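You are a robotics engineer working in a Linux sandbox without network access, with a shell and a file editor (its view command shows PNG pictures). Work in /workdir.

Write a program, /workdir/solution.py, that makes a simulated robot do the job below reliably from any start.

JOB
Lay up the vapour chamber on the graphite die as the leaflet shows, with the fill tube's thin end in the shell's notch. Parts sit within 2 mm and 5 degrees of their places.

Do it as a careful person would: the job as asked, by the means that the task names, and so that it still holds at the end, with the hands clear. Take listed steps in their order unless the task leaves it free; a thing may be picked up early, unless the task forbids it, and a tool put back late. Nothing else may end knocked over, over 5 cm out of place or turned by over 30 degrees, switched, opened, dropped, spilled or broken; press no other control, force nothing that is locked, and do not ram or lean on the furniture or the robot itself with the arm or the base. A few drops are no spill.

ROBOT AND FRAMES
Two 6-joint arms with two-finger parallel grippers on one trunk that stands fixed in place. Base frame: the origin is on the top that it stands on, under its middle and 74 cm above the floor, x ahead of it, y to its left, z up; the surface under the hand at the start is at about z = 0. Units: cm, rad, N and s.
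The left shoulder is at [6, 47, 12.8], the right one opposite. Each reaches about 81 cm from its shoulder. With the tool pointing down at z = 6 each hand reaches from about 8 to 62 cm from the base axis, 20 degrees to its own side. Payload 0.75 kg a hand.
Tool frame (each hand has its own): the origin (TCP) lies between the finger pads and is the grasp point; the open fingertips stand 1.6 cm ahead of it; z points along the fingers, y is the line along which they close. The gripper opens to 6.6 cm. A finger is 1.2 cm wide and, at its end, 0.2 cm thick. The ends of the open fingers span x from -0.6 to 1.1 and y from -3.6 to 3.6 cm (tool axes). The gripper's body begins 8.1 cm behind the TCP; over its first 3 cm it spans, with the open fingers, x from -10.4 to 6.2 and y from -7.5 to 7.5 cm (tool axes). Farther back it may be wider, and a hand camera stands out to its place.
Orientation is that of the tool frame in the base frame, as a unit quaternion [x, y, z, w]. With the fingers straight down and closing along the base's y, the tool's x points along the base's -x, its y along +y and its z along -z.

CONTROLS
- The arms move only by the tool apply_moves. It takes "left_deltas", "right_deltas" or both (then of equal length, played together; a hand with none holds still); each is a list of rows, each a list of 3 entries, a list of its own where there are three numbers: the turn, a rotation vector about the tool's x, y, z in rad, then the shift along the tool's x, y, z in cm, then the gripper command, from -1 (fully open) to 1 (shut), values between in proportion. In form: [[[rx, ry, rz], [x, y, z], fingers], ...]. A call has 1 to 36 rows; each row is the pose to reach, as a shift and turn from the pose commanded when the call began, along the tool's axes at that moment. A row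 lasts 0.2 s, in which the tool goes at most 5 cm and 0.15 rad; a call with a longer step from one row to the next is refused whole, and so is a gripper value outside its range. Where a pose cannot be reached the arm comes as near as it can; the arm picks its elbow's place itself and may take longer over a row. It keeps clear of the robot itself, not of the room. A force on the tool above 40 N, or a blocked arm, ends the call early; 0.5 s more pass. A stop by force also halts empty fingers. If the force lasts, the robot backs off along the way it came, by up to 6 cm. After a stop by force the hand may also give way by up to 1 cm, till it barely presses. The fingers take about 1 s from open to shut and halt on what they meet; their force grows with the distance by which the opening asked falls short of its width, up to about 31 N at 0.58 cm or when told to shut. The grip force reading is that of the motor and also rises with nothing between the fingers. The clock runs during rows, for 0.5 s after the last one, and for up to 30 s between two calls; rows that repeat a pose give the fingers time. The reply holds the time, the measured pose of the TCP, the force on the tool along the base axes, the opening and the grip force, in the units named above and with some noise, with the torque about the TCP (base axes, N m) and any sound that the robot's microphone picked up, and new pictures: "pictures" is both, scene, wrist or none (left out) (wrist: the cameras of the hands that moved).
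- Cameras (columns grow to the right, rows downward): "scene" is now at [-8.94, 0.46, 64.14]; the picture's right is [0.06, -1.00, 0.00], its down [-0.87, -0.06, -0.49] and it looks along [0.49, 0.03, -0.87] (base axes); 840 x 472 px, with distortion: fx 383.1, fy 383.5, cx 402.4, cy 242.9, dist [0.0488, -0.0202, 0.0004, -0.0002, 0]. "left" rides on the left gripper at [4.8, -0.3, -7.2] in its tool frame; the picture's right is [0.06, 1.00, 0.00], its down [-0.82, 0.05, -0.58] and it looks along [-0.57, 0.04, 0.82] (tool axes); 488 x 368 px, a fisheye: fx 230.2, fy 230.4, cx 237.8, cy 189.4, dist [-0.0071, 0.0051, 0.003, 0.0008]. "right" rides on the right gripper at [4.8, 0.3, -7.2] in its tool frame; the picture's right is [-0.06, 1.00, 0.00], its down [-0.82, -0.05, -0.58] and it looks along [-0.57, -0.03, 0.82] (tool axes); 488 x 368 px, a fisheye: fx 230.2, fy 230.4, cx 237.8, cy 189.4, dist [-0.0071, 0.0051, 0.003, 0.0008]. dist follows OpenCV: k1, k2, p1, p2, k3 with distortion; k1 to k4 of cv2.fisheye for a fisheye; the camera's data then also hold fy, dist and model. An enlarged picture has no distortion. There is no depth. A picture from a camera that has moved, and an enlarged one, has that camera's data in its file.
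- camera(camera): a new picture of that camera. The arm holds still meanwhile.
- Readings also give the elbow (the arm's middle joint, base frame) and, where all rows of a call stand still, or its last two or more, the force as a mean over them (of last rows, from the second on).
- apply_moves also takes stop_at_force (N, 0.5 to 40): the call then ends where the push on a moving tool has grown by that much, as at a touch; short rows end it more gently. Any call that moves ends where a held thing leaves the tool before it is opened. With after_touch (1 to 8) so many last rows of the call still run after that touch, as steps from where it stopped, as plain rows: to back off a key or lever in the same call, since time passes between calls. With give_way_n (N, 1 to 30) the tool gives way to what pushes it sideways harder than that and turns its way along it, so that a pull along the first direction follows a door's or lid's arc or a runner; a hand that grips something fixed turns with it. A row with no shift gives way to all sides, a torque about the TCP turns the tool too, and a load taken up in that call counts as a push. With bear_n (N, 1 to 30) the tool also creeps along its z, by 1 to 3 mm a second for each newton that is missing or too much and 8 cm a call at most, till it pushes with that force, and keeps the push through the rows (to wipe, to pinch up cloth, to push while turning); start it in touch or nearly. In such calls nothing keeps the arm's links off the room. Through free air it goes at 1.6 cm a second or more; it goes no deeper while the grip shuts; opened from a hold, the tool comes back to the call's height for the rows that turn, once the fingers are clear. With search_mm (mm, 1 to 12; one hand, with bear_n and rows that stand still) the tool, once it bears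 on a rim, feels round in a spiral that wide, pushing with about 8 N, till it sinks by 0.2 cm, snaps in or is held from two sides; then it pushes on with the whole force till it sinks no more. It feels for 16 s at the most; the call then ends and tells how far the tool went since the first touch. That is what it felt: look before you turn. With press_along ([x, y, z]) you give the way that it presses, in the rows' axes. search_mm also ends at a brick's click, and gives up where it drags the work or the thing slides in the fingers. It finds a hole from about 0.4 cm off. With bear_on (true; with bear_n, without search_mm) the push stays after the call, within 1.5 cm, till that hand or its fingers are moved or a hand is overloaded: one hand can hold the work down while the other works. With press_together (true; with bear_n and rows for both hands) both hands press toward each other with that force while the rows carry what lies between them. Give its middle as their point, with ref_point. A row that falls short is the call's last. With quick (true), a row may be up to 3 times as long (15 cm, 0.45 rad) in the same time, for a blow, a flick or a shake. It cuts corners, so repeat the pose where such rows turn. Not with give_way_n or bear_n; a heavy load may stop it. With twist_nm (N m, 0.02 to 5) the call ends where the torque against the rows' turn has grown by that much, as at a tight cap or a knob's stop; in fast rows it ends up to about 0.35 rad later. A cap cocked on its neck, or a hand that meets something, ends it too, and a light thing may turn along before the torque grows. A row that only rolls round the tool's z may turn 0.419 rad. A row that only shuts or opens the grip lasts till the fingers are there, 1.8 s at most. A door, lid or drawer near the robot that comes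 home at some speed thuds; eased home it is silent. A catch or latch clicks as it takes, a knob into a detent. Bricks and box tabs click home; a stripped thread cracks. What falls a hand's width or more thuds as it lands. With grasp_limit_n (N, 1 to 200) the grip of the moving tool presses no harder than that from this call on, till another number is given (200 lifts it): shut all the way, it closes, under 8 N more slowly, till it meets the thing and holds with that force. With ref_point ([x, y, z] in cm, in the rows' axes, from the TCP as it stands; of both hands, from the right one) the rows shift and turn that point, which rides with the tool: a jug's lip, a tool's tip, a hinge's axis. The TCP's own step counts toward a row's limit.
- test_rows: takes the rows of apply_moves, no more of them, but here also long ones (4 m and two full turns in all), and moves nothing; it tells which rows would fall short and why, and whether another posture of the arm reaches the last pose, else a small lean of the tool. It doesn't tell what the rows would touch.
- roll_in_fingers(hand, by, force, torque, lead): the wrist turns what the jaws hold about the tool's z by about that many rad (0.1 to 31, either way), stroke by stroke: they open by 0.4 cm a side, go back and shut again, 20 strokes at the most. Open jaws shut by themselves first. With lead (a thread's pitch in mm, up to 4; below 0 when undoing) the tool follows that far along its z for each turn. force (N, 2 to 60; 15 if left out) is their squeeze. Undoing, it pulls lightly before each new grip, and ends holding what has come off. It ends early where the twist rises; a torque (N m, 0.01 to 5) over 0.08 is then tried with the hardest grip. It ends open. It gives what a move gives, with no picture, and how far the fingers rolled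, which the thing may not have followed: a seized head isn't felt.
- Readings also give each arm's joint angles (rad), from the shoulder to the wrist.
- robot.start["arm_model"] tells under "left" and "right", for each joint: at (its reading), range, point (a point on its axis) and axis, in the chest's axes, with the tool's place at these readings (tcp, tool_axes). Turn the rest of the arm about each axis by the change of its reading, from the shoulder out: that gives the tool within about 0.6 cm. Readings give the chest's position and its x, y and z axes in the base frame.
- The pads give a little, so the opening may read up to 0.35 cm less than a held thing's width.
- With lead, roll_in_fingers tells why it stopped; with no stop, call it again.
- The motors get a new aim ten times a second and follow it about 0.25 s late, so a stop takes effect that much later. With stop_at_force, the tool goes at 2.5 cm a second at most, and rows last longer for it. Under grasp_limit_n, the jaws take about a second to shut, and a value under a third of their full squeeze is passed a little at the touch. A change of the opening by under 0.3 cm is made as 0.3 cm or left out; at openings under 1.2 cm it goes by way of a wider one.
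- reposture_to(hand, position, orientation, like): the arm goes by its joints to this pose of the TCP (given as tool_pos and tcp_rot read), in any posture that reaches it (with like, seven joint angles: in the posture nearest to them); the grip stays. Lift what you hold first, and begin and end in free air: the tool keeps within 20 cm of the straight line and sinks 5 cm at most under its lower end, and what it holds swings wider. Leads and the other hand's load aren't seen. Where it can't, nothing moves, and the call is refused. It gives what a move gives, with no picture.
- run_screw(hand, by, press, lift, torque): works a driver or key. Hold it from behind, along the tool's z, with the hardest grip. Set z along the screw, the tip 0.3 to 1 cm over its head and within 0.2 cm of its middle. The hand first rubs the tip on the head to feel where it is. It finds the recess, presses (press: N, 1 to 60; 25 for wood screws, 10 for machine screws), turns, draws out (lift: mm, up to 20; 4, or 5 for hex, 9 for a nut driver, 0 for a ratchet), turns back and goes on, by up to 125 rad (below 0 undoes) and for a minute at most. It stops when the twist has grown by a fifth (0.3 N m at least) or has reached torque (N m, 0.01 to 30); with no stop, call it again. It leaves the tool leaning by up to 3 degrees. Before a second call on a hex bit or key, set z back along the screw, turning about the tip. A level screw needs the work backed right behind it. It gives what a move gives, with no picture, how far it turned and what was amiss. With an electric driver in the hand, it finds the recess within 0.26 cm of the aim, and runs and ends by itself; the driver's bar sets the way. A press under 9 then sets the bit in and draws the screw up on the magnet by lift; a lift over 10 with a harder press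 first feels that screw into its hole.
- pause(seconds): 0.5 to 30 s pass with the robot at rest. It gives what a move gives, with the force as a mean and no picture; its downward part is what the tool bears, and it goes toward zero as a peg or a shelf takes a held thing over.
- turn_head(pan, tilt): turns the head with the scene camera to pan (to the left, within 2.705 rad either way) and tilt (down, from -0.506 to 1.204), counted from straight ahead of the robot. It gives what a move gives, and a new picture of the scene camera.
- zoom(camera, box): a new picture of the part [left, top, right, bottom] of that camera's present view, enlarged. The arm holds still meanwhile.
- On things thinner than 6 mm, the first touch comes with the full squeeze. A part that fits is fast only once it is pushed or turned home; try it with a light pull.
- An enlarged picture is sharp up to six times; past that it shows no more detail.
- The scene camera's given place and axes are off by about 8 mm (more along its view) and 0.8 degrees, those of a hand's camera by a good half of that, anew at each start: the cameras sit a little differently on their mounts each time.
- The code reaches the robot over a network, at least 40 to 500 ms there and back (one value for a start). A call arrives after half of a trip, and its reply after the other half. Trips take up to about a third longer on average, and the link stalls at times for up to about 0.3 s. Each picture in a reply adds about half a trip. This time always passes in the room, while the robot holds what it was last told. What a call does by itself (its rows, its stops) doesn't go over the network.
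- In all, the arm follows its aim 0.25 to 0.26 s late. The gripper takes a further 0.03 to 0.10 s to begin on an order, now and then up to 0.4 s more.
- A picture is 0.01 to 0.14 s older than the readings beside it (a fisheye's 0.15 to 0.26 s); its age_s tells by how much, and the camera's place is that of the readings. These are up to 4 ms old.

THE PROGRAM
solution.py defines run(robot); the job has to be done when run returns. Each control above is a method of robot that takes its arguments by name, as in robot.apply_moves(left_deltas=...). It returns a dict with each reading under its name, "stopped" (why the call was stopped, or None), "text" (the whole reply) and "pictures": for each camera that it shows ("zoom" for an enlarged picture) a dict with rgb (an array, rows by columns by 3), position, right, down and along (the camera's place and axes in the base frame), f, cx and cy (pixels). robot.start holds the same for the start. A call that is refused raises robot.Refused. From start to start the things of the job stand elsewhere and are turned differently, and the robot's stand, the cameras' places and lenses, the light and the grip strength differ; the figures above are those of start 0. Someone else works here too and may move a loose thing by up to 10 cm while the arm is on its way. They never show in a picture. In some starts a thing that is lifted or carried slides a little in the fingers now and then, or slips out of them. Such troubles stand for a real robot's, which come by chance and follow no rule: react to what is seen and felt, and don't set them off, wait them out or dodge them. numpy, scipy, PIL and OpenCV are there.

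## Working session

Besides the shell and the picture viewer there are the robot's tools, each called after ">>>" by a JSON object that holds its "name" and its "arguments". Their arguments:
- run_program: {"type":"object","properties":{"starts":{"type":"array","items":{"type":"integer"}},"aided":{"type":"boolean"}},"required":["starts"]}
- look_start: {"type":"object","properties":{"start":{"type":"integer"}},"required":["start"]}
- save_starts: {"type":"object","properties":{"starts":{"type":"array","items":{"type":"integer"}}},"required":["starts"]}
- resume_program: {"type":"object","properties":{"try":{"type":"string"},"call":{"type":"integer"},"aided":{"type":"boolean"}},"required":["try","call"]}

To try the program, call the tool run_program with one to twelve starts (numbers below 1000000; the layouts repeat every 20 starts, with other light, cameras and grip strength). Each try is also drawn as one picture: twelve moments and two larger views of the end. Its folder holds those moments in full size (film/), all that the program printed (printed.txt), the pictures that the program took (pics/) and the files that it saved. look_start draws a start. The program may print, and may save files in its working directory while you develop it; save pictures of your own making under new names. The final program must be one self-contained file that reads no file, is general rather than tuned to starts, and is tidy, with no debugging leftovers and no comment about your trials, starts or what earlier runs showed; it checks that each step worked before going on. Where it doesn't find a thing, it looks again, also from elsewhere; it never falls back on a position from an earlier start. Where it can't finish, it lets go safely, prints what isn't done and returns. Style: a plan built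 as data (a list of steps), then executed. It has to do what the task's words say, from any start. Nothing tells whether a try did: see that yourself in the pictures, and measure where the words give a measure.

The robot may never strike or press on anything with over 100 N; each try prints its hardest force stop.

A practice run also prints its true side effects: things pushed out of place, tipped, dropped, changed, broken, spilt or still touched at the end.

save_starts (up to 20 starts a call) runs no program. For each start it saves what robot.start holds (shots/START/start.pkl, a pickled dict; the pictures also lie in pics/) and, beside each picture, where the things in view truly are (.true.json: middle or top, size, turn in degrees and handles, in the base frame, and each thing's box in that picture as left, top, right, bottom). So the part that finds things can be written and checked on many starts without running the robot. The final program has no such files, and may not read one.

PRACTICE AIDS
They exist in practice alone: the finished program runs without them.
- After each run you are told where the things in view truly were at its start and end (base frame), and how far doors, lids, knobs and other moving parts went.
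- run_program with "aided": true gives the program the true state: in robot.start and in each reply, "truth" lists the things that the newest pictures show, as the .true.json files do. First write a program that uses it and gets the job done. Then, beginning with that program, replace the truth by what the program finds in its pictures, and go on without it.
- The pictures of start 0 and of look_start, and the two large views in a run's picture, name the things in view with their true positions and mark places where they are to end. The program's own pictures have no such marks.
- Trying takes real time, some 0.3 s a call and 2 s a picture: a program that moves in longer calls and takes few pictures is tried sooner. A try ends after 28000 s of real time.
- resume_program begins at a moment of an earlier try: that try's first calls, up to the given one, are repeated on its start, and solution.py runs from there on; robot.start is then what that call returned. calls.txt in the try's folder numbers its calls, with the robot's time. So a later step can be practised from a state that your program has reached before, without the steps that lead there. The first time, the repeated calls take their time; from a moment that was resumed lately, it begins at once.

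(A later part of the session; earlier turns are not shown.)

```bash
cd /workdir/dev; cat p7_bench.py p8_grasp.py
```

```text
# ---------------------------------------------------------------- the bench

BOARDS = ["ribbed board", "pegged board"]
PARTS = ["shell", "sheet", "wick", "block", "weight", "ring", "ring", "ring", "tube"]
INVENTORY = ["die"] + BOARDS + PARTS
BENCH_AREA = ((-12, 68), (-58, 58))
SCENE_DOUBT = spread(0.8, 1.2, 0.015, 0.01)


class Thing(Body):
    """A thing on the bench. A fixed one has its final place; a stray one may lie anyhow."""

    def __init__(self, name, frame, stray=False):
        super().__init__(name, KINDS[name].shape, frame)
        self.kind, self.fixed, self.stray = KINDS[name], name == "die", stray

    @property
    def doubt(self):
        return spread(0.3, 0.4, 0.06, 0.03) if self.stray else spread(0.15, 0.01, 0.001, 0.015)

    def extent(self):
        return apply(self.frame, self.shape.corners())

    def area(self, margin=0.0):
        corners = self.extent()[:, :2]
        return np.c_[corners.min(axis=0) - margin, corners.max(axis=0) + margin]


class Bench:
    """What is known of the things on the bench, and the cameras' ways of finding it out."""

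    def __init__(self, robot):
        self.robot = robot
        self.hands = [Hand(robot, side) for side in ("left", "right")]
        self.things, self.close_ups, self.touched = [], [], False
        picture = robot.start["pictures"]["scene"]
        self.stated = View.stated_frame(picture)
        self.eye = Body("scene", frame=self.stated)
        self.overview = View(picture, self.eye)
        self.colour = bench_colour(self.overview)

    def named(self, name):
        return [thing for thing in self.things if thing.name == name]

    def missing(self, name):
        return len(self.named(name)) < INVENTORY.count(name)

    def solids(self):
        return self.things + [hand.jaws for hand in self.hands]

    def picture(self, camera):
        self.close_ups = []
        return View(self.robot.camera(camera=camera.name)["pictures"][camera.name], camera)

    def close_up(self, whole, points, margin=6):
        """An enlarged part of a whole picture that holds these points."""
        size = np.array([whole.width, whole.height])
        pixels = whole.pixels(points).clip(0, size)
        middle = (pixels.min(axis=0) + pixels.max(axis=0)) / 2
        half = np.maximum(middle - pixels.min(axis=0) + margin, size / 14)
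        for view in self.close_ups:
            if (view.focal[0] > 0.3 * whole.focal[0] * (size / half).min()
                    and view.inside(view.pixels(points), 15).all()):
                return view
        middle = middle.clip(size / 14, size * 13 / 14)
        box = np.r_[(middle - half).clip(0), np.minimum(middle + half, size)]
        reply = self.robot.zoom(camera=whole.camera.name, box=box.round(1).tolist())
        self.close_ups.append(View(reply["pictures"]["zoom"], whole.camera))
        return self.close_ups[-1]

    def guesses(self, view, name, height, area=BENCH_AREA, cell=0.2):
        """For each of the likeliest free places in this view, the ways the thing may lie there."""
        kind, stray = KINDS[name], self.touched and name in PARTS
        taken = [thing for thing in self.things if name in PARTS and thing.name in PARTS
                 and (thing.name == name or not thing.fixed)]
        found = [(score, frame) for score, frame in candidates(view, kind, height, self.colour,
                                                               area, cell, 8)
                 if all(norm(thing.position[:2] - frame[:2, 3]) > thing.kind.width / 2
                        for thing in taken)]
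        yaws = (0, np.pi) if kind.period > np.pi else (0,)
        return [[Thing(name, frame @ flat(0, 0, 0, yaw) @ inverse(pose(kind.middle)), stray)
                 for yaw in yaws] for score, frame in found[:3] if score > 0.7 * found[0][0]]

    def settle(self, view, thing):
        """Fits a guess to a picture and returns the evidence for it."""
        doubt = spread(0.3, 0.01, 0.001, 0.03)
        if thing.stray:
            ray = np.r_[unit(thing.position - view.camera.position), 0, 0, 0]
            doubt = spread(0.3, 0.1, 0.12, 0.05) + np.outer(1.5 * ray, 1.5 * ray)
        fit([view], thing, self.solids(), doubt)
        return evidence([view], thing, self.solids())

    def find(self, name, whole, area=BENCH_AREA, height=None):
        """Looks for one more thing of this name within an area; tells whether it is there."""
        height = KINDS[name].rest if height is None else height
        view, cell = whole, np.clip(np.ptp(area, axis=1).max() / 250, 0.06, 0.2)
        if area is not BENCH_AREA:
            view = self.close_up(whole, [(x, y, height) for x, y in product(*area)])
        fits = [(self.settle(self.close_up(whole, things[0].extent()), thing), thing)
                for things in self.guesses(view, name, height, area, cell) for thing in things]
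        score, thing = max(fits, key=lambda pair: pair[0], default=(0, None))
        if score > 0:
            self.things.append(thing)
        return score > 0

    def level_scene(self, views, reaches):
        """Fits the scene camera's height and tilt together with all things' places."""
        priors = {thing: (thing.frame, spread(2, 0.005, 0.0005, 0.05)) for thing in self.things}
        priors[self.eye] = (self.stated, SCENE_DOUBT)
        refine(traces_of(views, self.things, self.things), priors, reaches)

    def survey(self):
        """With the scene camera: checks the known places, and looks for whatever is missing."""
        whole = self.overview = self.picture(self.eye)
        afresh = not self.things
        for name in ["die"] + BOARDS if afresh else []:
            self.things.append(max(self.guesses(whole, name, 0)[0],
                                   key=partial(self.settle, whole)))
        if afresh:
            self.level_scene([whole], (4, 3, 3, 2, 2))
        self.things = [thing for thing in self.things if (thing.fixed and not afresh) or SEEN
                       < fit([self.close_up(whole, thing.extent())], thing, self.things, thing.doubt)]
        if afresh:
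            self.level_scene(self.close_ups, (4, 3, 2, 2))
        for name in INVENTORY:
            small = KINDS[name].width < 2
            for area in [board.area() for board in self.named("pegged board") if small] + [BENCH_AREA]:
                if self.missing(name) and self.find(name, whole, area):
                    break

    def calibrate(self, hand):
        """Measures where the fingertips are in the hand's camera, unless that is known."""
        if not hand.calibrated:
            jaws, self.close_ups = hand.jaws, []
            tips = apply(jaws.frame, finger_points(hand.opening, [0, 1]))
            hand.calibrated = SEEN < fit([self.close_up(hand.lens, tips, 12)], jaws, [],
                                         spread(0.4, 0.4, 0.008, 0.008), (5, 3, 2, 1.5))
            if hand.calibrated:
                hand.to_tips = inverse(hand.camera.frame) @ jaws.frame
            hand.put_camera(hand.camera.frame)

    def look(self, hand, points, part=None):
        """Finds where the hand truly is, by a loose part and what lies near it, or by the die.

        Returns a close-up of the points.
        """
        camera, whole = hand.camera, self.picture(hand.camera)
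        expected, doubt = hand.arm.expect(hand.joints)
        hand.put_camera(expected)
        close = self.close_up(whole, points)
        if part:
            marks = [thing for thing in self.things
                     if thing.shape.distance(apply(inverse(thing.frame), [part.position])) < 12]
        else:
            marks = [thing for thing in self.things if thing.fixed]
        priors = {camera: (expected, doubt), **{m: (m.frame, m.doubt) for m in marks if not m.fixed}}

        def traces(*views, of=marks):
            hand.put_camera(camera.frame)
            return traces_of(views, of, self.solids())

        search(traces(whole), camera, 2 * doubt)
        refine(traces(whole), priors)
        if part:
            search(traces(close, of=[part]), part, part.doubt + spread(0, 0.12, 0.008, 0))
        else:
            search(traces(close), camera, spread(0.05, 0.05, 0.003, 0.003))
        if hand.held:
            self.check_hold(hand, [close])
        final = traces(whole, close)
        found = refine(final, priors)[:6, :6]
        seen = agreement([trace for trace in final if trace.body is part] if part else final) > SEEN
        for mark in priors.keys() - ({camera, part} if seen else set()):
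            mark.frame = priors[mark][0]
        hand.put_camera(camera.frame)
        if not seen:
            raise Interrupted(f"the {part.name if part else 'die'} is not where it was")
        hand.arm.learn(hand.joints, camera.frame, found)
        return close

    def check_hold(self, hand, views):
        """Measures how the part lies in the fingers."""
        part, axes = hand.held, np.kron(np.eye(2), hand.jaws.frame[:3, :3])
        for slip in (1, 5):
            hand.put_camera(hand.camera.frame)
            doubt = np.diag(np.square([0.1 * slip, 0.05, 0.1 * slip, 0.015, 0.03 * slip, 0.01]))
            if fit(views, part, self.solids(), axes @ doubt @ axes.T) > SEEN:
                hand.hold = inverse(hand.jaws.frame) @ part.frame
                return
        raise Interrupted(f"the {part.name} does not lie in the fingers as it should")


# ---------------------------------------------------------------- choosing a grasp

LEANS = (0, 0.2, -0.2, 0.4, -0.4, 0.55, -0.55)
GRIPPER_BODY = np.array([(x, y, -10) for x in np.linspace(-10.7, 6.2, 5)
                         for y in np.linspace(-7.5, 7.5, 5)])


@dataclass
class Grasp:
    """A way to move a part: the hand, its fingertips in the part's frame, and both ends' turns."""
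    cost: float
    hand: Hand
    tips: np.ndarray
    at_pick: np.ndarray
    at_seat: np.ndarray


def likenesses(name):
    """The turns that leave a part looking the same."""
    if name == "tube":
        return [pose(rotation=turn([0, roll, 0])) for roll in (0, 0.25, -0.25, 0.45, -0.45)]
    return [flat(0, 0, 0, yaw) for yaw in np.arange(0, 6.2, KINDS[name].period or np.pi / 8)]


def grips(kind, lean):
    """Fingertip poses in a part's frame: closing across it, leaning about the closing line."""
    across = np.pi / 2 if kind.size[1] > kind.size[0] else 0
    return [pose(kind.grip + UP * 0.25 * abs(lean), tool_down(across + yaw) @ turn([0, lean, 0]))
            for yaw in ((0, np.pi) if kind.period > np.pi else (0,))]


def openings(kind):
    """How wide the fingers are before they take a part, and after they let go of it."""
    return min(FULL_OPENING, kind.width + 1.5), min(FULL_OPENING, kind.width + 1.0)


def clutter(bench, tips):
    """The share of the gripper's body that would stand over something unknown."""
    view = bench.overview
    ground = apply(tips, GRIPPER_BODY) * [1, 1, 0]
    colours = view.sample(view.pixels(ground[None]), view.rgb)
    unknown = colour_maps(colours, bench.colour)["plain"][0] > 0.5
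    for thing in bench.things:
        back = inverse(thing.frame)
        unknown &= ~thing.shape.hides(apply(back, ground), apply(back, view.camera.position), 1.0)
    return unknown.mean()


def site_cost(bench, hand, part, tips, opening):
    """How awkward it is to have the fingertips there, and to come and go from above."""
    low = hand.solve(tips)
    high = None if low is None else hand.solve(lifted(tips, TRAVEL_HEIGHT - tips[2, 3]), low)
    if high is None or not hand.arm.allows(high, 0.25) or not hand.arm.allows(low, 0.25):
        return np.inf
    points = apply(lifted(tips, 0.35), finger_points(opening, np.arange(0, 5, 0.3)))
    room = min([1] + [other.shape.distance(apply(inverse(other.frame), points))
                      for other in bench.things if other is not part])
    return (3 * np.arccos(-tips[2, 2].clip(-1, 1)) + 3 * max(0, 0.7 - high[2]) + 0.05 * abs(low[5])
            + 10 * max(0, 0.3 - room) + 4 * clutter(bench, tips))


def release_height(step, kind, tips):
    """How far above its seat a part is let go, when the fingertips hold it there."""
    return max(0.0, step.floor - apply(tips, finger_points(kind.width, [0]))[:, 2].min())


def choose_grasp(bench, step, part, seat):
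    """The easiest grasp with which one hand can both take the part and set it on its seat."""
    best = None
    for lean, hand in product(LEANS, bench.hands):
        if best and best.cost < 6 * abs(lean):
            break
        for tips in grips(part.kind, lean):
            sites = part.frame, lifted(seat, release_height(step, part.kind, tips))
            ends = [min(((site_cost(bench, hand, part, frame @ same @ tips, opening), same)
                         for same in likenesses(part.name)), key=lambda pair: pair[0])
                    for frame, opening in zip(sites, openings(part.kind))]
            cost = ends[0][0] + ends[1][0]
            if cost < (best.cost if best else np.inf):
                best = Grasp(cost, hand, tips, ends[0][1], ends[1][1])
    if best is None:
        raise Interrupted(f"no hand reaches both the {part.name} and its place")
    return best
```

```bash
cd /workdir/dev; cat p9_job.py dbg.py lg.sh
```

```text
# ---------------------------------------------------------------- the job

@dataclass
class Step:
    """Sets one part on its seat, given in the frame of the thing that takes it."""
    title: str
    part: str
    on: str
    seat: tuple
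    entry: float            # above the seat: where the part meets its pins, posts or forks
    floor: float = -9.0     # above the seat: how low the fingertips may go


PLAN = [
    Step("shell on the die's pins", "shell", "die", (0, 0, BED_TOP), PIN_TOP - BED_TOP),
    Step("wick over the posts", "wick", "shell", (0, 0, FLOOR), POST_TOP - FLOOR,
         floor=RIM - FLOOR + 0.25),
    *[Step(f"ring on post {number}", "ring", "shell", (x, 0, FLOOR + WICK_H),
           POST_TOP - FLOOR - WICK_H, floor=0.1) for number, x in enumerate(POSTS, 1)],
    Step("fill tube in the forks and the notch", "tube", "die", (NOTCH_X, TUBE_Y, TUBE_Z), 0.7),
    Step("closing sheet on the pins", "sheet", "die", (0, 0, BED_TOP + RIM),
         PIN_TOP - BED_TOP - RIM, floor=0.15),
    Step("pressure block on the pins", "block", "die", (0, 0, BED_TOP + RIM + SHEET_H),
         PIN_TOP - BED_TOP - RIM - SHEET_H),
    Step("ring weight on the block's peg", "weight", "block", (0, 0, BLOCK_H), PEG_TOP - BLOCK_H),
]
ATTEMPTS = 6
LOOKOUTS = list(product((12, 32), (-33, -11, 11, 33)))


class Job:
    """Carries out the steps of the plan, and begins a step anew when it goes wrong."""

    def __init__(self, robot):
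        self.bench = Bench(robot)
        self.troubles = (Interrupted, robot.Refused)
        self.grasp = self.taken_at = None
        self.lost_at = []

    def clear_hands(self, but=None):
        for hand in self.bench.hands:
            if hand is not but:
                hand.park()

    def survey(self):
        self.clear_hands()
        for hand in self.bench.hands:
            self.bench.calibrate(hand)
        self.bench.survey()

    def scan(self, name, x, y):
        """Looks for a thing from above this spot, with the camera of a hand."""
        bench = self.bench
        choices = [(hand, pose((x, y, TRAVEL_HEIGHT), tool_down(yaw)))
                   for hand in bench.hands for yaw in np.arange(4) * np.pi / 2]
        costs = [site_cost(bench, hand, None, tips, FULL_OPENING) + 20 * clutter(bench, tips)
                 for hand, tips in choices]
        if min(costs) > 3:
            return
        hand, tips = choices[int(np.argmin(costs))]
        self.clear_hands(but=hand)
        hand.rise(TRAVEL_HEIGHT)
        hand.fingers = -1.0
        hand.go(hand.reach(tips))
        with suppress(Interrupted):
            bench.look(hand, [(x, y, 0)])
        whole, area = bench.picture(hand.camera), np.array([[x], [y]]) + [-11, 11]
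        for height in (BED_TOP + RIM, RACK_TOP, 0.0) if name in PARTS else (0.0,):
            if bench.find(name, whole, area, height):
                return

    def locate(self, name):
        """A thing of this name that is still to be used; a stray one comes first."""
        bench = self.bench
        searches = [self.survey] + [partial(self.scan, name, *spot)
                                    for spot in self.lost_at[-1:] + LOOKOUTS]
        for search_once in searches:
            if bench.missing(name):
                search_once()
        found = [thing for thing in bench.named(name) if name == "die" or not thing.fixed]
        if not found:
            raise Interrupted(f"the {name} is nowhere to be seen")
        return max(found, key=lambda thing: thing.stray)

    def lose(self, part):
        self.bench.things.remove(part)
        self.lost_at.append(part.position[:2])

    @staticmethod
    def steer(hand, goal, across, upright):
        """Strokes the fingertips to goal until they come to rest within this slack."""
        for count in range(16):
            hand.stroke(goal, gain=max(0.25, 0.7 / (1 + count / 2)))
            miss = gap(goal, hand.jaws.frame)
            excess = max(np.hypot(norm(miss[:2]), 4 * miss[5]) / across, abs(miss[2]) / upright,
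                         norm(miss[3:5]) / 0.03)
            if excess < 1 + max(0, count - 4) / 8:
                return
        raise Interrupted(f"the {hand.side} hand does not come to rest where it should")

    def sight(self, hand, part):
        """Looks at a part that is about to be taken, and at which way round it lies."""
        bench = self.bench
        view = bench.look(hand, part.extent(), part)
        if part.kind.period > np.pi:
            twin = Thing(part.name, part.frame @ flat(0, 0, 0, np.pi))
            others = [thing for thing in bench.solids() if thing is not part]
            if evidence([view], twin, others) > evidence([view], part, others) + 0.01:
                part.frame = twin.frame
                raise Interrupted(f"the {part.name} lies the other way round")

    def approach(self, part):
        """Brings the open fingers over the part, looking on the way."""
        grasp, hand, kind = self.grasp, self.grasp.hand, part.kind
        part.frame = part.frame @ grasp.at_pick
        self.clear_hands(but=hand)
        hand.rise(TRAVEL_HEIGHT)
        hand.fingers = 1 - 2 * openings(kind)[0] / FULL_OPENING
        for height in (TRAVEL_HEIGHT, part.extent()[:, 2].max() + 3):
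            goal = part.frame @ grasp.tips
            hand.go(hand.reach(lifted(goal, min(height, TRAVEL_HEIGHT) - goal[2, 3])))
            self.bench.calibrate(hand)
            self.sight(hand, part)

    def pick(self, part):
        grasp, hand, kind = self.grasp, self.grasp.hand, part.kind
        self.steer(hand, lifted(part.frame @ grasp.tips, kind.top - kind.grip[2] + 0.7), 0.25, 0.25)
        self.sight(hand, part)
        self.steer(hand, part.frame @ grasp.tips, 0.15, 0.15 if part.stray else 0.1)
        self.taken_at = hand.jaws.frame
        hand.grip(0, grasp_limit_n=kind.squeeze)
        if not hand.has(kind):
            raise Interrupted(f"the fingers missed the {part.name}")
        hand.held, hand.hold = part, inverse(hand.jaws.frame) @ part.frame
        hand.arm.load = kind.mass

    def place(self, step, seat):
        """Carries the held part over its seat and lowers it, looking after each move."""
        bench, hand = self.bench, self.grasp.hand
        part, kind = hand.held, hand.held.kind
        lever = max(kind.size) / 2 if kind.period else 0

        def goal(height):
            return lifted(seat, height) @ inverse(hand.hold)

        def watch():
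            bench.look(hand, np.vstack([part.extent(), apply(seat, part.shape.corners())]))
            return gap(part.frame, seat)

        top = max(thing.extent()[:, 2].max() for thing in bench.things if thing is not part)
        carry = top + 2.5 - seat[2, 3]
        hand.rise(goal(carry)[2, 3])
        hand.go(hand.reach(goal(carry)))
        watch()
        hand.go(hand.reach(goal(step.entry + 1.8), hand.joints))
        self.steer(hand, goal(step.entry + 1.1), 0.2, 0.25)
        lined_up = False
        for _ in range(18):
            miss = watch()
            release = release_height(step, kind, inverse(hand.hold))
            hover, threaded = max(step.entry + 0.25, release), miss[2] < step.entry - 0.2
            aside = max(np.hypot(norm(miss[:2]), lever * miss[5]), 2 * norm(miss[3:5]))
            if not lined_up or aside > (0.25 if threaded else 0.11):
                if miss[2] < step.entry:
                    hand.shift(hover + 0.3 - miss[2])
                self.steer(hand, goal(hover), 0.07, 0.12)
                lined_up = True
            elif miss[2] - release > 0.18:
                hand.shift(-min(miss[2] - release + 0.05, 1.3 if threaded else 0.9), pace=0.6)
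            else:
                return
        raise Interrupted(f"the {part.name} does not go down onto its seat")

    @staticmethod
    def let_go(hand):
        width, hand.held, hand.arm.load = hand.opening, None, 0.0
        hand.grip(min(FULL_OPENING, width + 1.1))
        hand.rise(max(hand.jaws.position[2] + 2.5, PIN_TOP + 1))

    def is_seated(self, part, seat):
        """Looks whether the part lies on its seat; if so, it counts as fixed from now on."""
        bench, hand, before = self.bench, self.grasp.hand, part.frame
        if hand.opening < 5:
            hand.grip(FULL_OPENING)
        part.frame = seat
        view = bench.look(hand, part.extent())
        fit([view], part, bench.solids(), spread(0.1, 0.2, 0.03, 0.02))
        miss = gap(part.frame, seat)
        tilt = norm(miss[3:5]) * max(part.kind.size) / 2
        part.fixed = (evidence([view], part, bench.solids()) > 0 and norm(miss[:2]) < 0.19
                      and abs(miss[2]) < 0.25 and tilt < 0.2)
        part.frame = nudge(seat, miss * [1, 1, 0, 0, 0, 1]) if part.fixed else before
        return part.fixed

    def attempt(self, step):
        bench = self.bench
        self.locate("die")
        seat = bench.named(step.on)[0].frame @ pose(step.seat)
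        if not (self.grasp and self.grasp.hand.held):
            part = self.locate(step.part)
            bench.touched = True
            self.grasp = choose_grasp(bench, step, part, seat)
            self.approach(part)
            if norm(part.position - seat[:3, 3]) < 0.5 and self.is_seated(part, seat):
                return
            self.pick(part)
        part, seat = self.grasp.hand.held, seat @ self.grasp.at_seat
        self.place(step, seat)
        part.stray = True
        self.let_go(self.grasp.hand)
        if not self.is_seated(part, seat):
            self.lose(part)
            raise Interrupted(f"the {part.name} is not on its seat")

    def put_back(self, hand):
        """Sets the held part down where it was taken."""
        part = hand.held
        try:
            hand.rise(TRAVEL_HEIGHT)
            for height in (TRAVEL_HEIGHT - self.taken_at[2, 3], 1.5):
                hand.go(hand.reach(lifted(self.taken_at, height)))
            self.steer(hand, lifted(self.taken_at, 0.15), 0.15, 0.3)
        finally:
            self.lose(part)
            self.let_go(hand)

    def recover(self, keep_hold):
        """Frees the hands after a trouble and, unless one still has its part, surveys anew."""
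        for hand in (hand for hand in self.bench.hands if not hand.parked):
            hand.arm.doubt = Arm.UNTRIED
            hand.play([hand.aim] * 4)
            if hand.held and not hand.has(hand.held.kind):
                self.lose(hand.held)
                hand.held, hand.arm.load = None, 0.0
            if not hand.held and hand.fingers == 1:
                self.let_go(hand)
            hand.rise(TRAVEL_HEIGHT)
            hand.repose(hand.joints)
            if hand.held and not keep_hold:
                self.put_back(hand)
        if not any(hand.held for hand in self.bench.hands):
            self.survey()

    def do(self, step):
        """Tells whether the step got done."""
        for count in range(1, ATTEMPTS + 1):
            try:
                self.attempt(step)
                return True
            except self.troubles as trouble:
                print(f"{step.title}: {trouble}")
            for _ in range(3):
                with suppress(*self.troubles):
                    self.recover(keep_hold=count % 3 > 0)
                    break
        return False


def run(robot):
    job = Job(robot)
    left = list(PLAN)
    while left and job.do(left[0]):
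        left.pop(0)
    with suppress(*job.troubles):
        job.clear_hands()
    print("Not done: " + "; ".join(step.title for step in left) if left else "The lay-up is done.")


import pickle,time,traceback
np.set_printoptions(precision=2,suppress=True,linewidth=190)
REC=[];CLOCK=[0];NCALL=[0];LOOKS=[];SURVEYS=[]
class Tap:
    def __init__(s,r): s._r=r;s.start=r.start;s.Refused=r.Refused;REC.append(('start',{},r.start))
    def __getattr__(s,n):
        f=getattr(s._r,n)
        def g(**k):
            try: o=f(**k)
            except s.Refused as e: say('REFUSED',n,e);raise
            REC.append((n,k,o));NCALL[0]+=1
            if 'clock' in o: CLOCK[0]=o['clock']
            if o.get('stopped'): say('STOPPED',o['stopped'])
            ex=[l for l in o.get('text','').split('\n') if l.strip() and not l.startswith(('left_','right_','clock','chest','head')) and n not in('zoom','camera')]
            if ex: say('TEXT',n,ex)
            return o
        return g
def say(*a): print('[%d %.0f]'%(NCALL[0],CLOCK[0]),*a,flush=True)
def md(g): return '%s mm %s deg'%((g[:3]*10).round(1),np.degrees(g[3:]).round(1))
def wrapm(cls,name,static=False):
    def deco(w):
        f=getattr(cls,name);g=lambda *a,**k:w(f,*a,**k);setattr(cls,name,staticmethod(g) if static else g)
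    return deco
def snap(b): return [(t.name,t.frame.copy(),t.fixed) for t in b.things]
@wrapm(Bench,'calibrate')
def _(f,b,h):
    t=h.to_tips;c=h.calibrated;f(b,h)
    if not c: say('calib',h.side,h.calibrated,'cam from tips',inverse(h.to_tips)[:3,3],md(gap(h.to_tips,t)))
@wrapm(Bench,'survey')
def _(f,b,*a,**k):
    n0=NCALL[0];before=snap(b);r=f(b,*a,**k);SURVEYS.append(dict(call=n0,end=NCALL[0],before=before,things=snap(b),eye=b.eye.frame))
    for t in b.things: say('  thing',t.name,t.position,round(np.degrees(yaw_of(t.frame)),1),'tilt %.0f'%np.degrees(tilt_of(t.frame)),'STRAY'*t.stray,'fixed'*t.fixed)
    return r
@wrapm(Bench,'settle')
def _(f,b,v,t):
    s=f(b,v,t);say('   fit',t.name,t.position,'yaw %.0f tilt %.0f'%(np.degrees(yaw_of(t.frame)),np.degrees(tilt_of(t.frame))),round(s,3));return s
@wrapm(Bench,'look')
def _(f,b,h,*a,**k):
    e=h.tips(h.joints);hold=h.hold;t0=time.time();n0=NCALL[0];before=snap(b);V=None
    try:
        V=f(b,h,*a,**k);return V
    finally:
        txt=''
        if V:
            for t in b.things:
                tr=traces_of([V],[t],b.solids()) if norm(t.position-h.jaws.position)<22 else []
                for x in tr: x.match(2)
                if tr and len(tr[0].points)>25: txt+=' %s:%.2f'%(t.name[:4],agreement(tr))
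        LOOKS.append(dict(call=n0,end=NCALL[0],side=h.side,before=before,things=snap(b),camera=h.camera.frame,expected=e@inverse(h.to_tips),jaws=h.jaws.frame,opening=h.opening,held=b.things.index(h.held) if h.held in b.things else None,joints=h.joints))
        say('look',h.side[0],h.jaws.position,'innov',md(gap(h.jaws.frame,e)),txt,('hold '+str(h.hold[:3,3])+' d '+md(gap(h.hold,hold))+(' MISS '+md(gap(h.held.frame,SEAT[0])) if SEAT else '')) if h.held else '','%.1fs'%(time.time()-t0))
SEAT=[]
@wrapm(Hand,'stroke')
def _(f,h,frame,*a,**k):
    f(h,frame,*a,**k);say('   stroke',md(gap(h.jaws.frame,frame)))
@wrapm(Hand,'shift')
def _(f,h,d,*a,**k):
    j=h.jaws.frame;f(h,d,*a,**k);say('   shift %.2f'%d,md(gap(h.jaws.frame,j)),'F',REC[-1][2][h.side+'_wrist_force'])
@wrapm(Hand,'grip')
def _(f,h,o,**k):
    j=h.jaws.frame;f(h,o,**k);say('   grip %.1f'%o,'->',h.opening,REC[-1][2][h.side+'_gripper_force'],md(gap(h.jaws.frame,j)))
@wrapm(Job,'approach')
def _(f,j,p):
    g=j.grasp;say('PICK',p.name,g.hand.side,'cost %.2f'%g.cost,'tool z in part',g.tips[:3,2],'at',p.position,'STRAY'*p.stray);return f(j,p)
@wrapm(Job,'place')
def _(f,j,s,seat):
    SEAT[:]=[seat];say('PLACE',s.title,seat[:3,3]);return f(j,s,seat)
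@wrapm(Job,'scan')
def _(f,j,*a):
    say('SCAN',*a);return f(j,*a)
@wrapm(Job,'recover')
def _(f,j,**k):
    say('RECOVER',k)
    try: return f(j,**k)
    except Exception as e: say('recover failed',repr(e));raise
@wrapm(Job,'let_go',True)
def _(f,h):
    say('LET GO',h.held and h.held.position);return f(h)
_ev=evidence;EV=[]
def evidence(v,b,o):
    e=_ev(v,b,o);EV.append((e,b.frame));return e
@wrapm(Job,'sight')
def _(f,j,h,p):
    n=len(EV);f(j,h,p)
    if len(EV)>n: say('      way round: twin %.3f own %.3f'%(EV[-2][0],EV[-1][0]))
@wrapm(Job,'is_seated')
def _(f,j,p,seat):
    r=f(j,p,seat);say('VERIFY',p.name,r,'evidence %.2f'%EV[-1][0],md(gap(EV[-1][1],seat)));return r
_run=run
def run(robot):
    t0=time.time()
    try: _run(Tap(robot))
    except Exception: print(traceback.format_exc())
    finally:
        say('real %.0f s'%(time.time()-t0));pickle.dump((REC,LOOKS,SURVEYS),open('rec.pkl','wb'))
#!/bin/bash
# lg.sh run [pattern]: filtered log
grep -v "joints allow a turn" /workdir/runs/$1*/printed.txt | cut -c1-${W:-250}
```

```bash
cd /workdir/dev; ./lg.sh 013_start0 | awk '/PICK block/,0' | head -150
```

```text
[300 322] PICK block right cost 0.47 tool z in part [ 0.  0. -1.] at [  5.22 -13.02   0.01] 
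[301 325]    shift 4.22 [ 0.9 -0.5 42.9] mm [-0.  -0.1 -0.1] deg F [0.4, 2.7, -5.4]
[306 333] look r [  5.27 -13.04  12.22] innov [ 1.1 -4.3  1.4] mm [ 0.4  0.7 -0.5] deg  pegg:0.56 bloc:0.65  1.7s
[309 335] look r [  5.51 -13.03   6.04] innov [ 0.2 -0.1  0.3] mm [-0.2 -0.4  0.2] deg  bloc:0.68  1.6s
[310 338]    stroke [ 0.1  0.9 -0.4] mm [-0.4  0.   0.2] deg
[312 338] look r [  5.32 -13.04   2.31] innov [-0.4  0.3  0.4] mm [-0.2 -0.   0.1] deg  bloc:0.69  1.8s
[313 340]    stroke [-0.4 -0.3 -0.5] mm [-0.   0.   0.2] deg
[315 343]    grip 0.0 -> 4.56 23.3 [ 0.3 -0.4 -0.1] mm [-0.1 -0.  -0. ] deg
[315 343] PLACE pressure block on the pins [24.69  4.63  4.46]
[316 345]    shift 9.35 [ 0.6 -0.2 93.2] mm [-0.  -0.1  0. ] deg F [0.3, 1.0, -8.0]
[319 347] look r [24.84  4.78  9.99] innov [0.6 3.1 0.3] mm [0.4 0.4 0.1] deg  die:0.58 bloc:0.60 tube:0.69 hold [-0.08 -0.02  0.58] d [-0.1  0.1  0.4] mm [ 0.2 -0.5  0. ] deg MISS [ 1.7  2.3 49.5] mm [ 0.7  0.1 -0. ] deg 2.2s
[321 351]    stroke [-0.1 -0.2 -4. ] mm [-0.5  0.2 -0. ] deg
[322 353]    stroke [ 0.2 -1.2 -4.7] mm [-0.4  0.3 -0. ] deg
[323 354]    stroke [ 1.3 -0.4 -2.3] mm [-0.1  0.  -0.1] deg
[325 354] look r [24.78  4.5   8.32] innov [-0.1 -0.2  0.2] mm [0.  0.  0.1] deg  die:0.51 bloc:0.62 tube:0.69 hold [-0.08 -0.02  0.59] d [0.  0.1 0. ] mm [ 0.   0.  -0.1] deg MISS [ 1.  -0.6 32.8] mm [-0.1  0.   0.1] deg 2.1s
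[326 357]    stroke [-0.8  0.3  2. ] mm [ 0.1 -0.1 -0.1] deg
[327 359]    stroke [ 0.7 -0.1  2.9] mm [0.3 0.2 0.3] deg
[328 361]    stroke [-0.3 -1.2 -1. ] mm [-0.2  0.  -0.1] deg
[329 363]    stroke [0.4 0.6 2.4] mm [ 0.3 -0.1 -0. ] deg
[330 365]    stroke [-0.2  0.9  1.4] mm [ 0.3 -0.2  0.1] deg
[331 366]    stroke [0.2 0.1 0.2] mm [ 0.1  0.  -0. ] deg
[333 366] look r [24.69  4.57  7.68] innov [-0.1  0.1 -0.2] mm [ 0.  -0.1  0. ] deg  die:0.47 bloc:0.62 tube:0.65 hold [-0.08 -0.02  0.58] d [-0. -0. -0.] mm [ 0.2 -0.  -0. ] deg MISS [ 0.2  0.2 26.4] mm [ 0.1 -0.2  0. ] deg 2.0s
[334 368]    shift -0.90 [ 0.1  1.  -5.3] mm [0.2 0.  0. ] deg F [2.4, 6.0, 4.2]
[336 368] look r [24.71  4.65  7.16] innov [ 0.2 -0.3  0.1] mm [-0.1 -0.1 -0. ] deg  die:0.44 bloc:0.62 tube:0.58 hold [-0.09 -0.02  0.58] d [-0.1  0.  -0. ] mm [-0.1 -0.4  0. ] deg MISS [ 0.4  1.1 21.2] mm [ 0.7 -0.2 -0. ] deg 2.0s
[337 370]    shift -1.30 [ 0.7 -0.8 -8.6] mm [-0.1 -0.   0. ] deg F [0.3, 0.9, 5.2]
[339 370] look r [24.7   4.59  6.31] innov [-0.8  0.3  0.1] mm [-0.1  0.1 -0.1] deg  die:0.62 bloc:0.56 tube:0.60 hold [-0.1  -0.04  0.5 ] d [-0.1 -0.2 -0.8] mm [-0.3  0.7 -0.2] deg MISS [ 0.5  0.6 13.6] mm [-0.3  0.2  0.1] deg 2.2s
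[340 373]    shift -1.30 [ -0.    0.2 -10.6] mm [ 0.2 -0.   0. ] deg F [1.9, 4.8, 2.6]
[342 373] look r [24.69  4.6   5.21] innov [-0.1 -0.1 -0.4] mm [-0.3 -0.  -0. ] deg  die:0.62 bloc:0.58 tube:0.59 hold [-0.09  0.    0.61] d [0.  0.4 1.1] mm [-0.1 -1.3  0.2] deg MISS [0.  0.6 1.4] mm [ 0.9  0.2 -0.1] deg 2.2s
[342 373] LET GO [24.69  4.69  4.6 ]
[344 376]    grip 5.7 -> 5.64 0.0 [0.8 1.3 0. ] mm [ 0.4 -0.2 -0. ] deg
[345 377]    shift 2.63 [ 0.4  0.7 28. ] mm [ 0.1 -0.1 -0.1] deg F [-2.5, -6.3, -4.1]
[347 377] look r [24.8   4.87  7.95] innov [-0.1  0.6 -0.6] mm [ 0.5 -0.4  0.1] deg  die:0.65 bloc:0.39 tube:0.51  1.8s
[347 377] VERIFY block True evidence 0.52 [ 0.1  0.1 -1.3] mm [ 1.4  0.5 -0.1] deg
[347 377] PICK weight right cost 0.20 tool z in part [ 0.  0. -1.] at [ 29.96 -12.95   0.  ] 
[348 380]    shift 4.05 [-0.2 -0.6 45.9] mm [ 0.7 -0.2 -0. ] deg F [-6.6, -20.6, -5.1]
[351 382] look r [ 30.02 -12.75  12.27] innov [-1.8  1.   0.4] mm [ 0.2  0.7 -0.2] deg  weig:0.56  1.7s
[354 384] look r [ 29.84 -12.51   5.91] innov [ 0.  -0.1  0.3] mm [ 0.  -0.1 -0.1] deg  weig:0.51  2.1s
[355 387]    stroke [0.4 0.7 2.1] mm [ 0.4 -0.2  0.1] deg
[357 387] look r [ 29.89 -12.67   3.57] innov [ 0.3 -1.4  0.5] mm [-0.6 -0.3  0.1] deg  weig:0.53  2.0s
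[358 390]    stroke [0.1 0.7 1.2] mm [ 0.  -0.3 -0. ] deg
[359 392]    stroke [ 1.1 -0.3 -0. ] mm [ 0.   0.2 -0. ] deg
[361 394]    grip 0.0 -> 4.9 30.7 [ 0.3 -0.3  0.2] mm [-0.  -0.1  0. ] deg
[361 394] PLACE ring weight on the block's peg [24.7   4.64  6.06]
[362 396]    shift 9.95 [ 0.2 -0.5 94. ] mm [-0.6  0.3 -0. ] deg F [0.3, 0.9, -9.9]
[363 398]    shift 0.55 [-0.3 -1.1  3.6] mm [-0.4  0.1  0.1] deg F [-1.2, -2.3, -8.2]
[366 402] look r [24.79  4.58 10.66] innov [ 2.3 -1.1 -1.4] mm [-0.  -0.6 -0.8] deg  die:0.44 shel:0.49 shee:0.64 bloc:0.34 weig:0.63 hold [-0.09 -0.01  1.18] d [ 0.2 -1.1 -0.4] mm [ 0.1 -0.2  0. ] deg MISS [ 0.3 -1.2 34.2] mm [-0.5 -0.3 -0.7] deg 2.
[368 405]    stroke [-0.4 -0.5 -5.2] mm [-0.5  0.4  0. ] deg
[369 407]    stroke [-0.4 -0.4 -5.9] mm [-0.6 -0.1 -0.1] deg
[370 409]    stroke [-0.5 -2.  -8.7] mm [-0.9  0.4  0. ] deg
[371 411]    stroke [ 0.1 -1.2 -1. ] mm [-0.4  0.1 -0.1] deg
[373 411] look r [24.75  4.67  9.63] innov [-0.3  1.  -0.1] mm [0.3 0.1 0.7] deg  die:0.54 shel:0.66 shee:0.82 bloc:0.28 weig:0.64 hold [-0.09 -0.01  1.18] d [-0. -0. -0.] mm [ 0. -0. -0.] deg MISS [-0.2 -0.2 23.9] mm [-0.1  0.3  0.6] deg 2.0s
[374 414]    stroke [ 0.1  0.3 -2.6] mm [-0.1 -0.1  0.1] deg
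[375 415]    stroke [-0.4 -0.4 -4.8] mm [-0.3  0.2 -0. ] deg
[376 417]    stroke [ 0.3 -0.4  3.1] mm [-0.  -0.1  0.1] deg
[377 419]    stroke [ 0.1 -0.6 -0.6] mm [ 0.1  0.3 -0.2] deg
[379 419] look r [24.8   4.69  8.82] innov [ 0.3  0.5 -0.1] mm [-0.1  0.1  0.2] deg  die:0.60 shel:0.61 shee:0.53 bloc:0.32 weig:0.64 hold [-0.09 -0.01  1.18] d [ 0.   0.  -0.1] mm [-0.1  0.   0. ] deg MISS [ 0.3 -0.  15.8] mm [-0.1  0.4  0. ] deg 2.
[380 421]    shift -0.90 [  0.6   1.1 -10.6] mm [ 0.3 -0.2  0. ] deg F [7.3, 20.1, -2.1]
[382 421] look r [24.84  4.76  7.78] innov [-0.1 -0.3  0.2] mm [ 0.  -0.  -0.2] deg  die:0.51 shel:0.50 shee:0.64 bloc:0.52 weig:0.66 tube:0.50 hold [-0.13 -0.02  1.17] d [-0.4 -0.1 -0. ] mm [ 0.2 -1.4  0. ] deg MISS [0.4 0.5 5.5] mm [-0.6  1.4 -0.1]
[383 423]    shift -0.60 [-0.4  0.4 -1.9] mm [ 0.1 -0.   0. ] deg F [3.5, 12.5, 0.4]
[385 423] look r [24.82  4.79  7.55] innov [ 0.2 -0.1 -0.4] mm [-0.1 -0.  -0.1] deg  die:0.53 shel:0.56 shee:0.59 bloc:0.47 weig:0.65 tube:0.52 hold [-0.16 -0.02  1.18] d [-0.3 -0.1  0.1] mm [ 0.2 -1.   0. ] deg MISS [-0.1  0.6  3.1] mm [-1.2  2.2 -0
[386 426]    shift -0.36 [-0.  -0.1 -0.1] mm [-0.  -0.1  0.1] deg F [3.9, 10.7, 0.1]
[388 426] look r [24.82  4.79  7.54] innov [ 0.   0.1 -0. ] mm [-0.  0. -0.] deg  die:0.52 shel:0.55 shee:0.61 bloc:0.47 weig:0.65 tube:0.56 hold [-0.16 -0.03  1.18] d [-0. -0. -0.] mm [ 0.1 -0.   0. ] deg MISS [-0.2  0.6  3. ] mm [-1.1  2.2 -0.2] de
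[389 428]    shift -0.35 [ 0.   0.2 -0.1] mm [ 0.1  0.  -0. ] deg F [2.8, 10.2, -0.5]
[391 428] look r [24.82  4.8   7.53] innov [-0.  -0.1 -0. ] mm [-0.  0. -0.] deg  die:0.52 shel:0.57 shee:0.57 bloc:0.48 weig:0.66 tube:0.56 hold [-0.16 -0.03  1.17] d [ 0.   0.  -0.1] mm [-0.  0.  0.] deg MISS [-0.1  0.7  3. ] mm [-1.1  2.2 -0.2] de
[392 430]    shift -0.35 [ 0.  -0.1  0. ] mm [-0.  0. -0.] deg F [2.7, 8.3, -1.0]
[394 430] look r [24.82  4.79  7.53] innov [0. 0. 0.] mm [ 0. -0. -0.] deg  die:0.52 shel:0.57 shee:0.56 bloc:0.47 weig:0.66 tube:0.56 hold [-0.16 -0.03  1.18] d [ 0.  -0.   0.1] mm [0. 0. 0.] deg MISS [-0.1  0.7  3. ] mm [-1.1  2.2 -0.2] deg 5.3s
[395 432]    shift -0.35 [-0.  -0.1  0.1] mm [ 0. -0.  0.] deg F [2.4, 5.8, -1.0]
[397 432] look r [24.82  4.79  7.53] innov [ 0.   0.2 -0.1] mm [ 0. -0. -0.] deg  die:0.51 shel:0.54 shee:0.59 bloc:0.48 weig:0.65 tube:0.52 hold [-0.16 -0.03  1.18] d [-0. -0.  0.] mm [ 0. -0.  0.] deg MISS [-0.2  0.7  2.9] mm [-1.1  2.3 -0.2] deg 5
[398 434]    shift -0.34 [ 0.   0.1 -0. ] mm [ 0. -0.  0.] deg F [0.8, 0.9, -3.7]
[400 434] look r [24.82  4.79  7.52] innov [-0.  -0.1 -0. ] mm [-0.  0.  0.] deg  die:0.51 shel:0.57 shee:0.50 bloc:0.47 weig:0.64 tube:0.52 hold [-0.16 -0.03  1.17] d [ 0.   0.  -0.1] mm [0. 0. 0.] deg MISS [-0.2  0.7  2.9] mm [-1.   2.3 -0.2] deg 5
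[401 436]    shift -0.34 [-0.1  0.   0. ] mm [-0. -0.  0.] deg F [0.4, 0.0, -3.8]
[403 436] look r [24.82  4.8   7.53] innov [ 0.1 -0.   0.1] mm [-0.  0.  0.] deg  die:0.52 shel:0.58 shee:0.51 bloc:0.48 weig:0.65 tube:0.56 hold [-0.16 -0.03  1.18] d [-0.  -0.   0.1] mm [-0. -0.  0.] deg MISS [-0.2  0.7  2.9] mm [-1.   2.3 -0.2] de
[404 437]    shift -0.34 [-0. -0. -0.] mm [ 0. -0.  0.] deg F [-0.4, -0.3, -3.4]
[406 437] look r [24.82  4.8   7.52] innov [-0.  0. -0.] mm [ 0.  0. -0.] deg  die:0.51 shel:0.56 shee:0.49 bloc:0.47 weig:0.65 tube:0.53 hold [-0.16 -0.03  1.17] d [ 0.   0.  -0.1] mm [0. 0. 0.] deg MISS [-0.2  0.7  3. ] mm [-1.   2.3 -0.2] deg 4.8s
[407 439]    shift -0.35 [-0.1  0.   0. ] mm [-0.  0.  0.] deg F [0.2, -0.8, -4.2]
[409 439] look r [24.82  4.8   7.53] innov [ 0.1 -0.   0.1] mm [-0.  0. -0.] deg  die:0.51 shel:0.59 shee:0.50 bloc:0.47 weig:0.65 tube:0.55 hold [-0.16 -0.03  1.18] d [-0.  -0.   0.1] mm [0. 0. 0.] deg MISS [-0.2  0.7  3. ] mm [-1.   2.3 -0.2] deg 6
[410 441]    shift -0.35 [ 0. -0. -0.] mm [-0. -0.  0.] deg F [0.1, -0.7, -4.1]
[412 441] look r [24.82  4.8   7.53] innov [-0.   0.  -0.1] mm [ 0. -0.  0.] deg  die:0.51 shel:0.59 shee:0.46 bloc:0.47 weig:0.65 tube:0.53 hold [-0.16 -0.03  1.17] d [ 0.   0.  -0.1] mm [-0.  0.  0.] deg MISS [-0.2  0.7  3. ] mm [-1.   2.3 -0.2] de
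[413 443]    shift -0.35 [-0.   0.1  0.1] mm [ 0. -0.  0.] deg F [0.5, -0.5, -3.9]
[415 443] look r [24.82  4.8   7.53] innov [ 0.  -0.1 -0. ] mm [-0. -0.  0.] deg  die:0.53 shel:0.61 shee:0.46 bloc:0.47 weig:0.65 tube:0.54 hold [-0.16 -0.03  1.18] d [-0.  -0.   0.1] mm [-0. -0.  0.] deg MISS [-0.2  0.7  3. ] mm [-1.   2.3 -0.2] de
[416 445]    shift -0.35 [-0.  0.  0.] mm [-0.  0.  0.] deg F [1.1, -1.0, -4.0]
[418 445] look r [24.82  4.8   7.53] innov [-0.  0. -0.] mm [ 0.  0. -0.] deg  die:0.51 shel:0.60 shee:0.48 bloc:0.47 weig:0.65 tube:0.56 hold [-0.16 -0.03  1.17] d [ 0.   0.  -0.1] mm [0. 0. 0.] deg MISS [-0.2  0.7  3. ] mm [-1.   2.3 -0.2] deg 4.8s
[419 447]    shift -0.35 [-0. -0. -0.] mm [ 0. -0. -0.] deg F [-0.8, -0.8, -4.1]
[421 447] look r [24.82  4.8   7.53] innov [ 0.  -0.   0.1] mm [ 0. -0.  0.] deg  die:0.53 shel:0.60 shee:0.45 bloc:0.48 weig:0.66 tube:0.54 hold [-0.16 -0.03  1.18] d [-0.  -0.   0.1] mm [-0.  0.  0.] deg MISS [-0.2  0.7  3. ] mm [-1.   2.2 -0.2] de
[422 449]    shift -0.35 [ 0. -0. -0.] mm [0. 0. 0.] deg F [0.2, 0.0, -4.7]
[424 449] look r [24.82  4.8   7.53] innov [-0.  0. -0.] mm [ 0.  0. -0.] deg  die:0.53 shel:0.62 shee:0.45 bloc:0.47 weig:0.65 tube:0.56 hold [-0.16 -0.03  1.17] d [ 0.   0.  -0.1] mm [ 0. -0.  0.] deg MISS [-0.2  0.8  3. ] mm [-1.   2.3 -0.2] deg 4
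[425 451]    shift -0.35 [ 0. -0. -0.] mm [-0.  0.  0.] deg F [0.0, -0.1, -4.3]
[427 451] look r [24.82  4.8   7.54] innov [ 0.  -0.   0.1] mm [-0.  0. -0.] deg  die:0.53 shel:0.62 shee:0.45 bloc:0.46 weig:0.65 tube:0.51 hold [-0.16 -0.03  1.18] d [-0.  -0.   0.1] mm [-0.  0.  0.] deg MISS [-0.2  0.7  3. ] mm [-1.   2.3 -0.2] de
[428 453]    shift -0.35 [-0. -0. -0.] mm [-0. -0. -0.] deg F [-0.2, -1.0, -4.3]
ring weight on the block's peg: the weight does not go down onto its seat
[428 453] RECOVER {'keep_hold': True}
[430 456]    shift 4.46 [ 0.7  0.6 54.6] mm [ 1.1 -0.5  0. ] deg F [-6.9, -21.7, -9.6]
[431 456] PLACE ring weight on the block's peg [24.7   4.64  6.06]
[434 457] look r [24.74  4.87 11.35] innov [-1.4 -0.5 -0.5] mm [ 0.1 -0.4  0.2] deg  die:0.58 shel:0.78 shee:0.83 bloc:0.30 weig:0.62 hold [-0.16 -0.03  1.19] d [-0.  -0.   0.1] mm [ 0.  0. -0.] deg MISS [-0.4  1.8 41. ] mm [ 0.5 -0.7  0.1] deg 2.6s
[436 461]    stroke [0.1 0.4 4.1] mm [ 0.4 -0.2  0. ] deg
[437 463]    stroke [0.1 0.7 4.5] mm [0.5 0.  0.1] deg
[438 465]    stroke [-0.6  0.6  4.2] mm [ 0.4 -0.2 -0.2] deg
[439 466]    stroke [-0.   0.1  3.3] mm [ 0.3 -0.1 -0. ] deg
[440 468]    stroke [ 0.3 -0.7 -0.9] mm [0.1 0.1 0. ] deg
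[442 468] look r [24.91  4.69  9.71] innov [0.8 0.5 0.6] mm [ 0.   0.2 -0.1] deg  die:0.60 shel:0.71 shee:0.84 bloc:0.41 weig:0.64 hold [-0.16 -0.03  1.18] d [ 0.   0.  -0.1] mm [-0. -0. -0.] deg MISS [ 1.1 -0.2 24.7] mm [ 0.1  0.3 -0. ] deg 2.1s
[443 471]    stroke [ 0.5 -0.1 -0.8] mm [-0.   0.1 -0.1] deg
[445 471] look r [24.86  4.69  8.81] innov [ 0.2 -0.1 -0.1] mm [-0.   0.1 -0. ] deg  die:0.60 shel:0.69 shee:0.84 bloc:0.43 weig:0.64 tube:0.52 hold [-0.16 -0.03  1.18] d [-0.  0.  0.] mm [-0. -0. -0.] deg MISS [ 0.7 -0.1 15.7] mm [-0.1  0.2 -0.1] de
[446 473]    shift -0.90 [-0.   1.3 -7.8] mm [0.4 0.  0. ] deg F [3.7, 8.2, -0.3]
[448 473] look r [24.87  4.82  8.07] innov [0.2 0.  0.4] mm [0.2 0.  0. ] deg  die:0.52 shel:0.72 shee:0.84 bloc:0.40 weig:0.67 tube:0.51 hold [-0.27 -0.03  1.19] d [-1.1 -0.1  0.1] mm [ 0.2 -4.2  0. ] deg MISS [0.  0.6 8.2] mm [-2.3  3.3 -0. ] deg 3
[449 475]    shift -0.87 [ 0.1  0.9 -2.9] mm [ 0.2 -0.1  0. ] deg F [2.6, 8.0, 5.6]
[451 475] look r [24.89  4.88  7.76] innov [ 0.1 -0.4 -0.2] mm [-0.2  0.  -0. ] deg  die:0.50 shel:0.49 shee:0.59 bloc:0.38 weig:0.51 tube:0.40 hold [-0.29 -0.02  1.2 ] d [-0.2  0.1  0.1] mm [-0.4 -3.  -0. ] deg MISS [0.2 0.9 4.9] mm [-4.7  5.1 -0.1]
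[452 477]    shift -0.54 [-0.1  0.1  0.1] mm [ 0.2 -0.   0. ] deg F [4.1, 11.8, 6.9]
[454 477] look r [24.9   4.88  7.76] innov [ 0.1 -0.  -0.1] mm [-0.1 -0.   0. ] deg  die:0.53 shel:0.51 shee:0.59 bloc:0.40 weig:0.74 tube:0.45 hold [-0.42 -0.03  1.19] d [-1.3 -0.1 -0.1] mm [ 0.2 -3.   0. ] deg MISS [-0.7  0.1  4.9] mm [-6.5  7.2 -0
[455 480]    shift 1.46 [ 0.7  0.5 15.8] mm [ 0.1 -0.2 -0.1] deg F [-2.6, -7.1, -7.4]
[456 481]    stroke [-0.8  0.5 -0.6] mm [-0.2  0.2  0.1] deg
[457 483]    stroke [-0.3  0.2  1. ] mm [-0.1  0.2 -0.1] deg
[459 483] look r [24.78  4.77  9.03] innov [-0.   0.3 -0.3] mm [-0.1  0.2  0.1] deg  die:0.60 shee:0.71 bloc:0.44 weig:0.71 tube:0.45 hold [-0.44 -0.03  1.2 ] d [-0.2 -0.1  0. ] mm [ 0.2 -0.3  0. ] deg MISS [-0.6  0.3 17.1] mm [-0.3  0.7  0. ] deg 2.
[460 485]    shift -0.90 [ 0.1  0.1 -4.8] mm [ 0.2 -0.   0.1] deg F [1.2, 1.5, 1.2]
[462 485] look r [24.78  4.79  8.6 ] innov [-0.1  0.1  0.5] mm [0.1 0.1 0.1] deg  die:0.61 shee:0.69 bloc:0.49 weig:0.73 tube:0.55 hold [-0.44 -0.03  1.2 ] d [-0.  0. -0.] mm [-0.1 -0.  -0. ] deg MISS [-0.6  0.6 12.9] mm [-0.   0.8  0.2] deg 3.5s
[463 487]    shift -0.90 [-0.9  0.4 -6.8] mm [0.3 0.1 0.2] deg F [0.8, 4.1, 0.5]
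[465 487] look r [24.72  4.81  7.91] innov [ 0.3 -0.2 -0.2] mm [-0.2  0.  -0.1] deg  die:0.63 shee:0.68 bloc:0.17 weig:0.72 tube:0.55 hold [-0.44 -0.03  1.2 ] d [-0.  -0.   0.1] mm [-0.1  0.  -0. ] deg MISS [-1.3  0.8  5.8] mm [0.1 0.9 0.3] deg 3.8s
[466 489]    shift -0.63 [ 0.2  0.  -1.5] mm [ 0.1 -0.   0. ] deg F [1.0, 3.6, 0.4]
[468 489] look r [24.73  4.83  7.76] innov [-0.1  0.2  0.1] mm [-0.  0. -0.] deg  die:0.57 shee:0.70 bloc:0.17 weig:0.71 tube:0.55 hold [-0.44 -0.03  1.2 ] d [-0. -0.  0.] mm [ 0. -0.  0.] deg MISS [-1.2  1.   4.3] mm [0.1 0.9 0.2] deg 3.7s
[469 491]    shift -0.48 [-0.   0.  -1.7] mm [0. 0. 0.] deg F [1.1, 0.9, 1.1]
[471 491] look r [24.72  4.83  7.58] innov [-0.  -0.1 -0.1] mm [-0. -0.  0.] deg  die:0.58 shee:0.69 bloc:0.19 weig:0.72 tube:0.54 hold [-0.44 -0.03  1.2 ] d [-0.  0. -0.] mm [-0.1  0.  -0. ] deg MISS [-1.2  0.9  2.6] mm [0.  0.8 0.3] deg 4.5s
[472 493]    shift -0.31 [-0.  -0.3 -1.8] mm [0.1 0.1 0. ] deg F [2.6, 9.9, 3.5]
[474 493] look r [24.71  4.79  7.37] innov [-0.1 -0.  -0.3] mm [-0. -0. -0.] deg  die:0.57 shee:0.75 bloc:0.19 weig:0.72 tube:0.46 hold [-0.44 -0.02  1.2 ] d [-0.  0. -0.] mm [-0.1 -0.  -0. ] deg MISS [-1.3  0.5  0.5] mm [0.  0.8 0.3] deg 5.0s
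[474 493] LET GO [24.57  4.69  6.11]
[476 496]    grip 5.9 -> 5.9 0.0 [-0.2 -0.6 -0.1] mm [-0.1  0.   0. ] deg
[477 497]    shift 2.50 [ 0.8  1.2 30. ] mm [ 0.6 -0.3 -0. ] deg F [0.2, -0.3, -5.2]
[479 497] look r [24.8   4.96 10.34] innov [ 0.3  1.1 -0.2] mm [ 0.2 -0.1  0.1] deg  die:0.66 shee:0.80 bloc:0.16 weig:0.14  2.0s
[479 497] VERIFY weight True evidence 0.62 [-1.3  0.4 -0.4] mm [0.1 0.6 0. ] deg
[480 500]    shift 1.66 [ 0.3  1.1 20.4] mm [ 0. -0.  0.] deg F [-0.1, 0.4, -5.5]
The lay-up is done.
[482 508] real 1086 s
```

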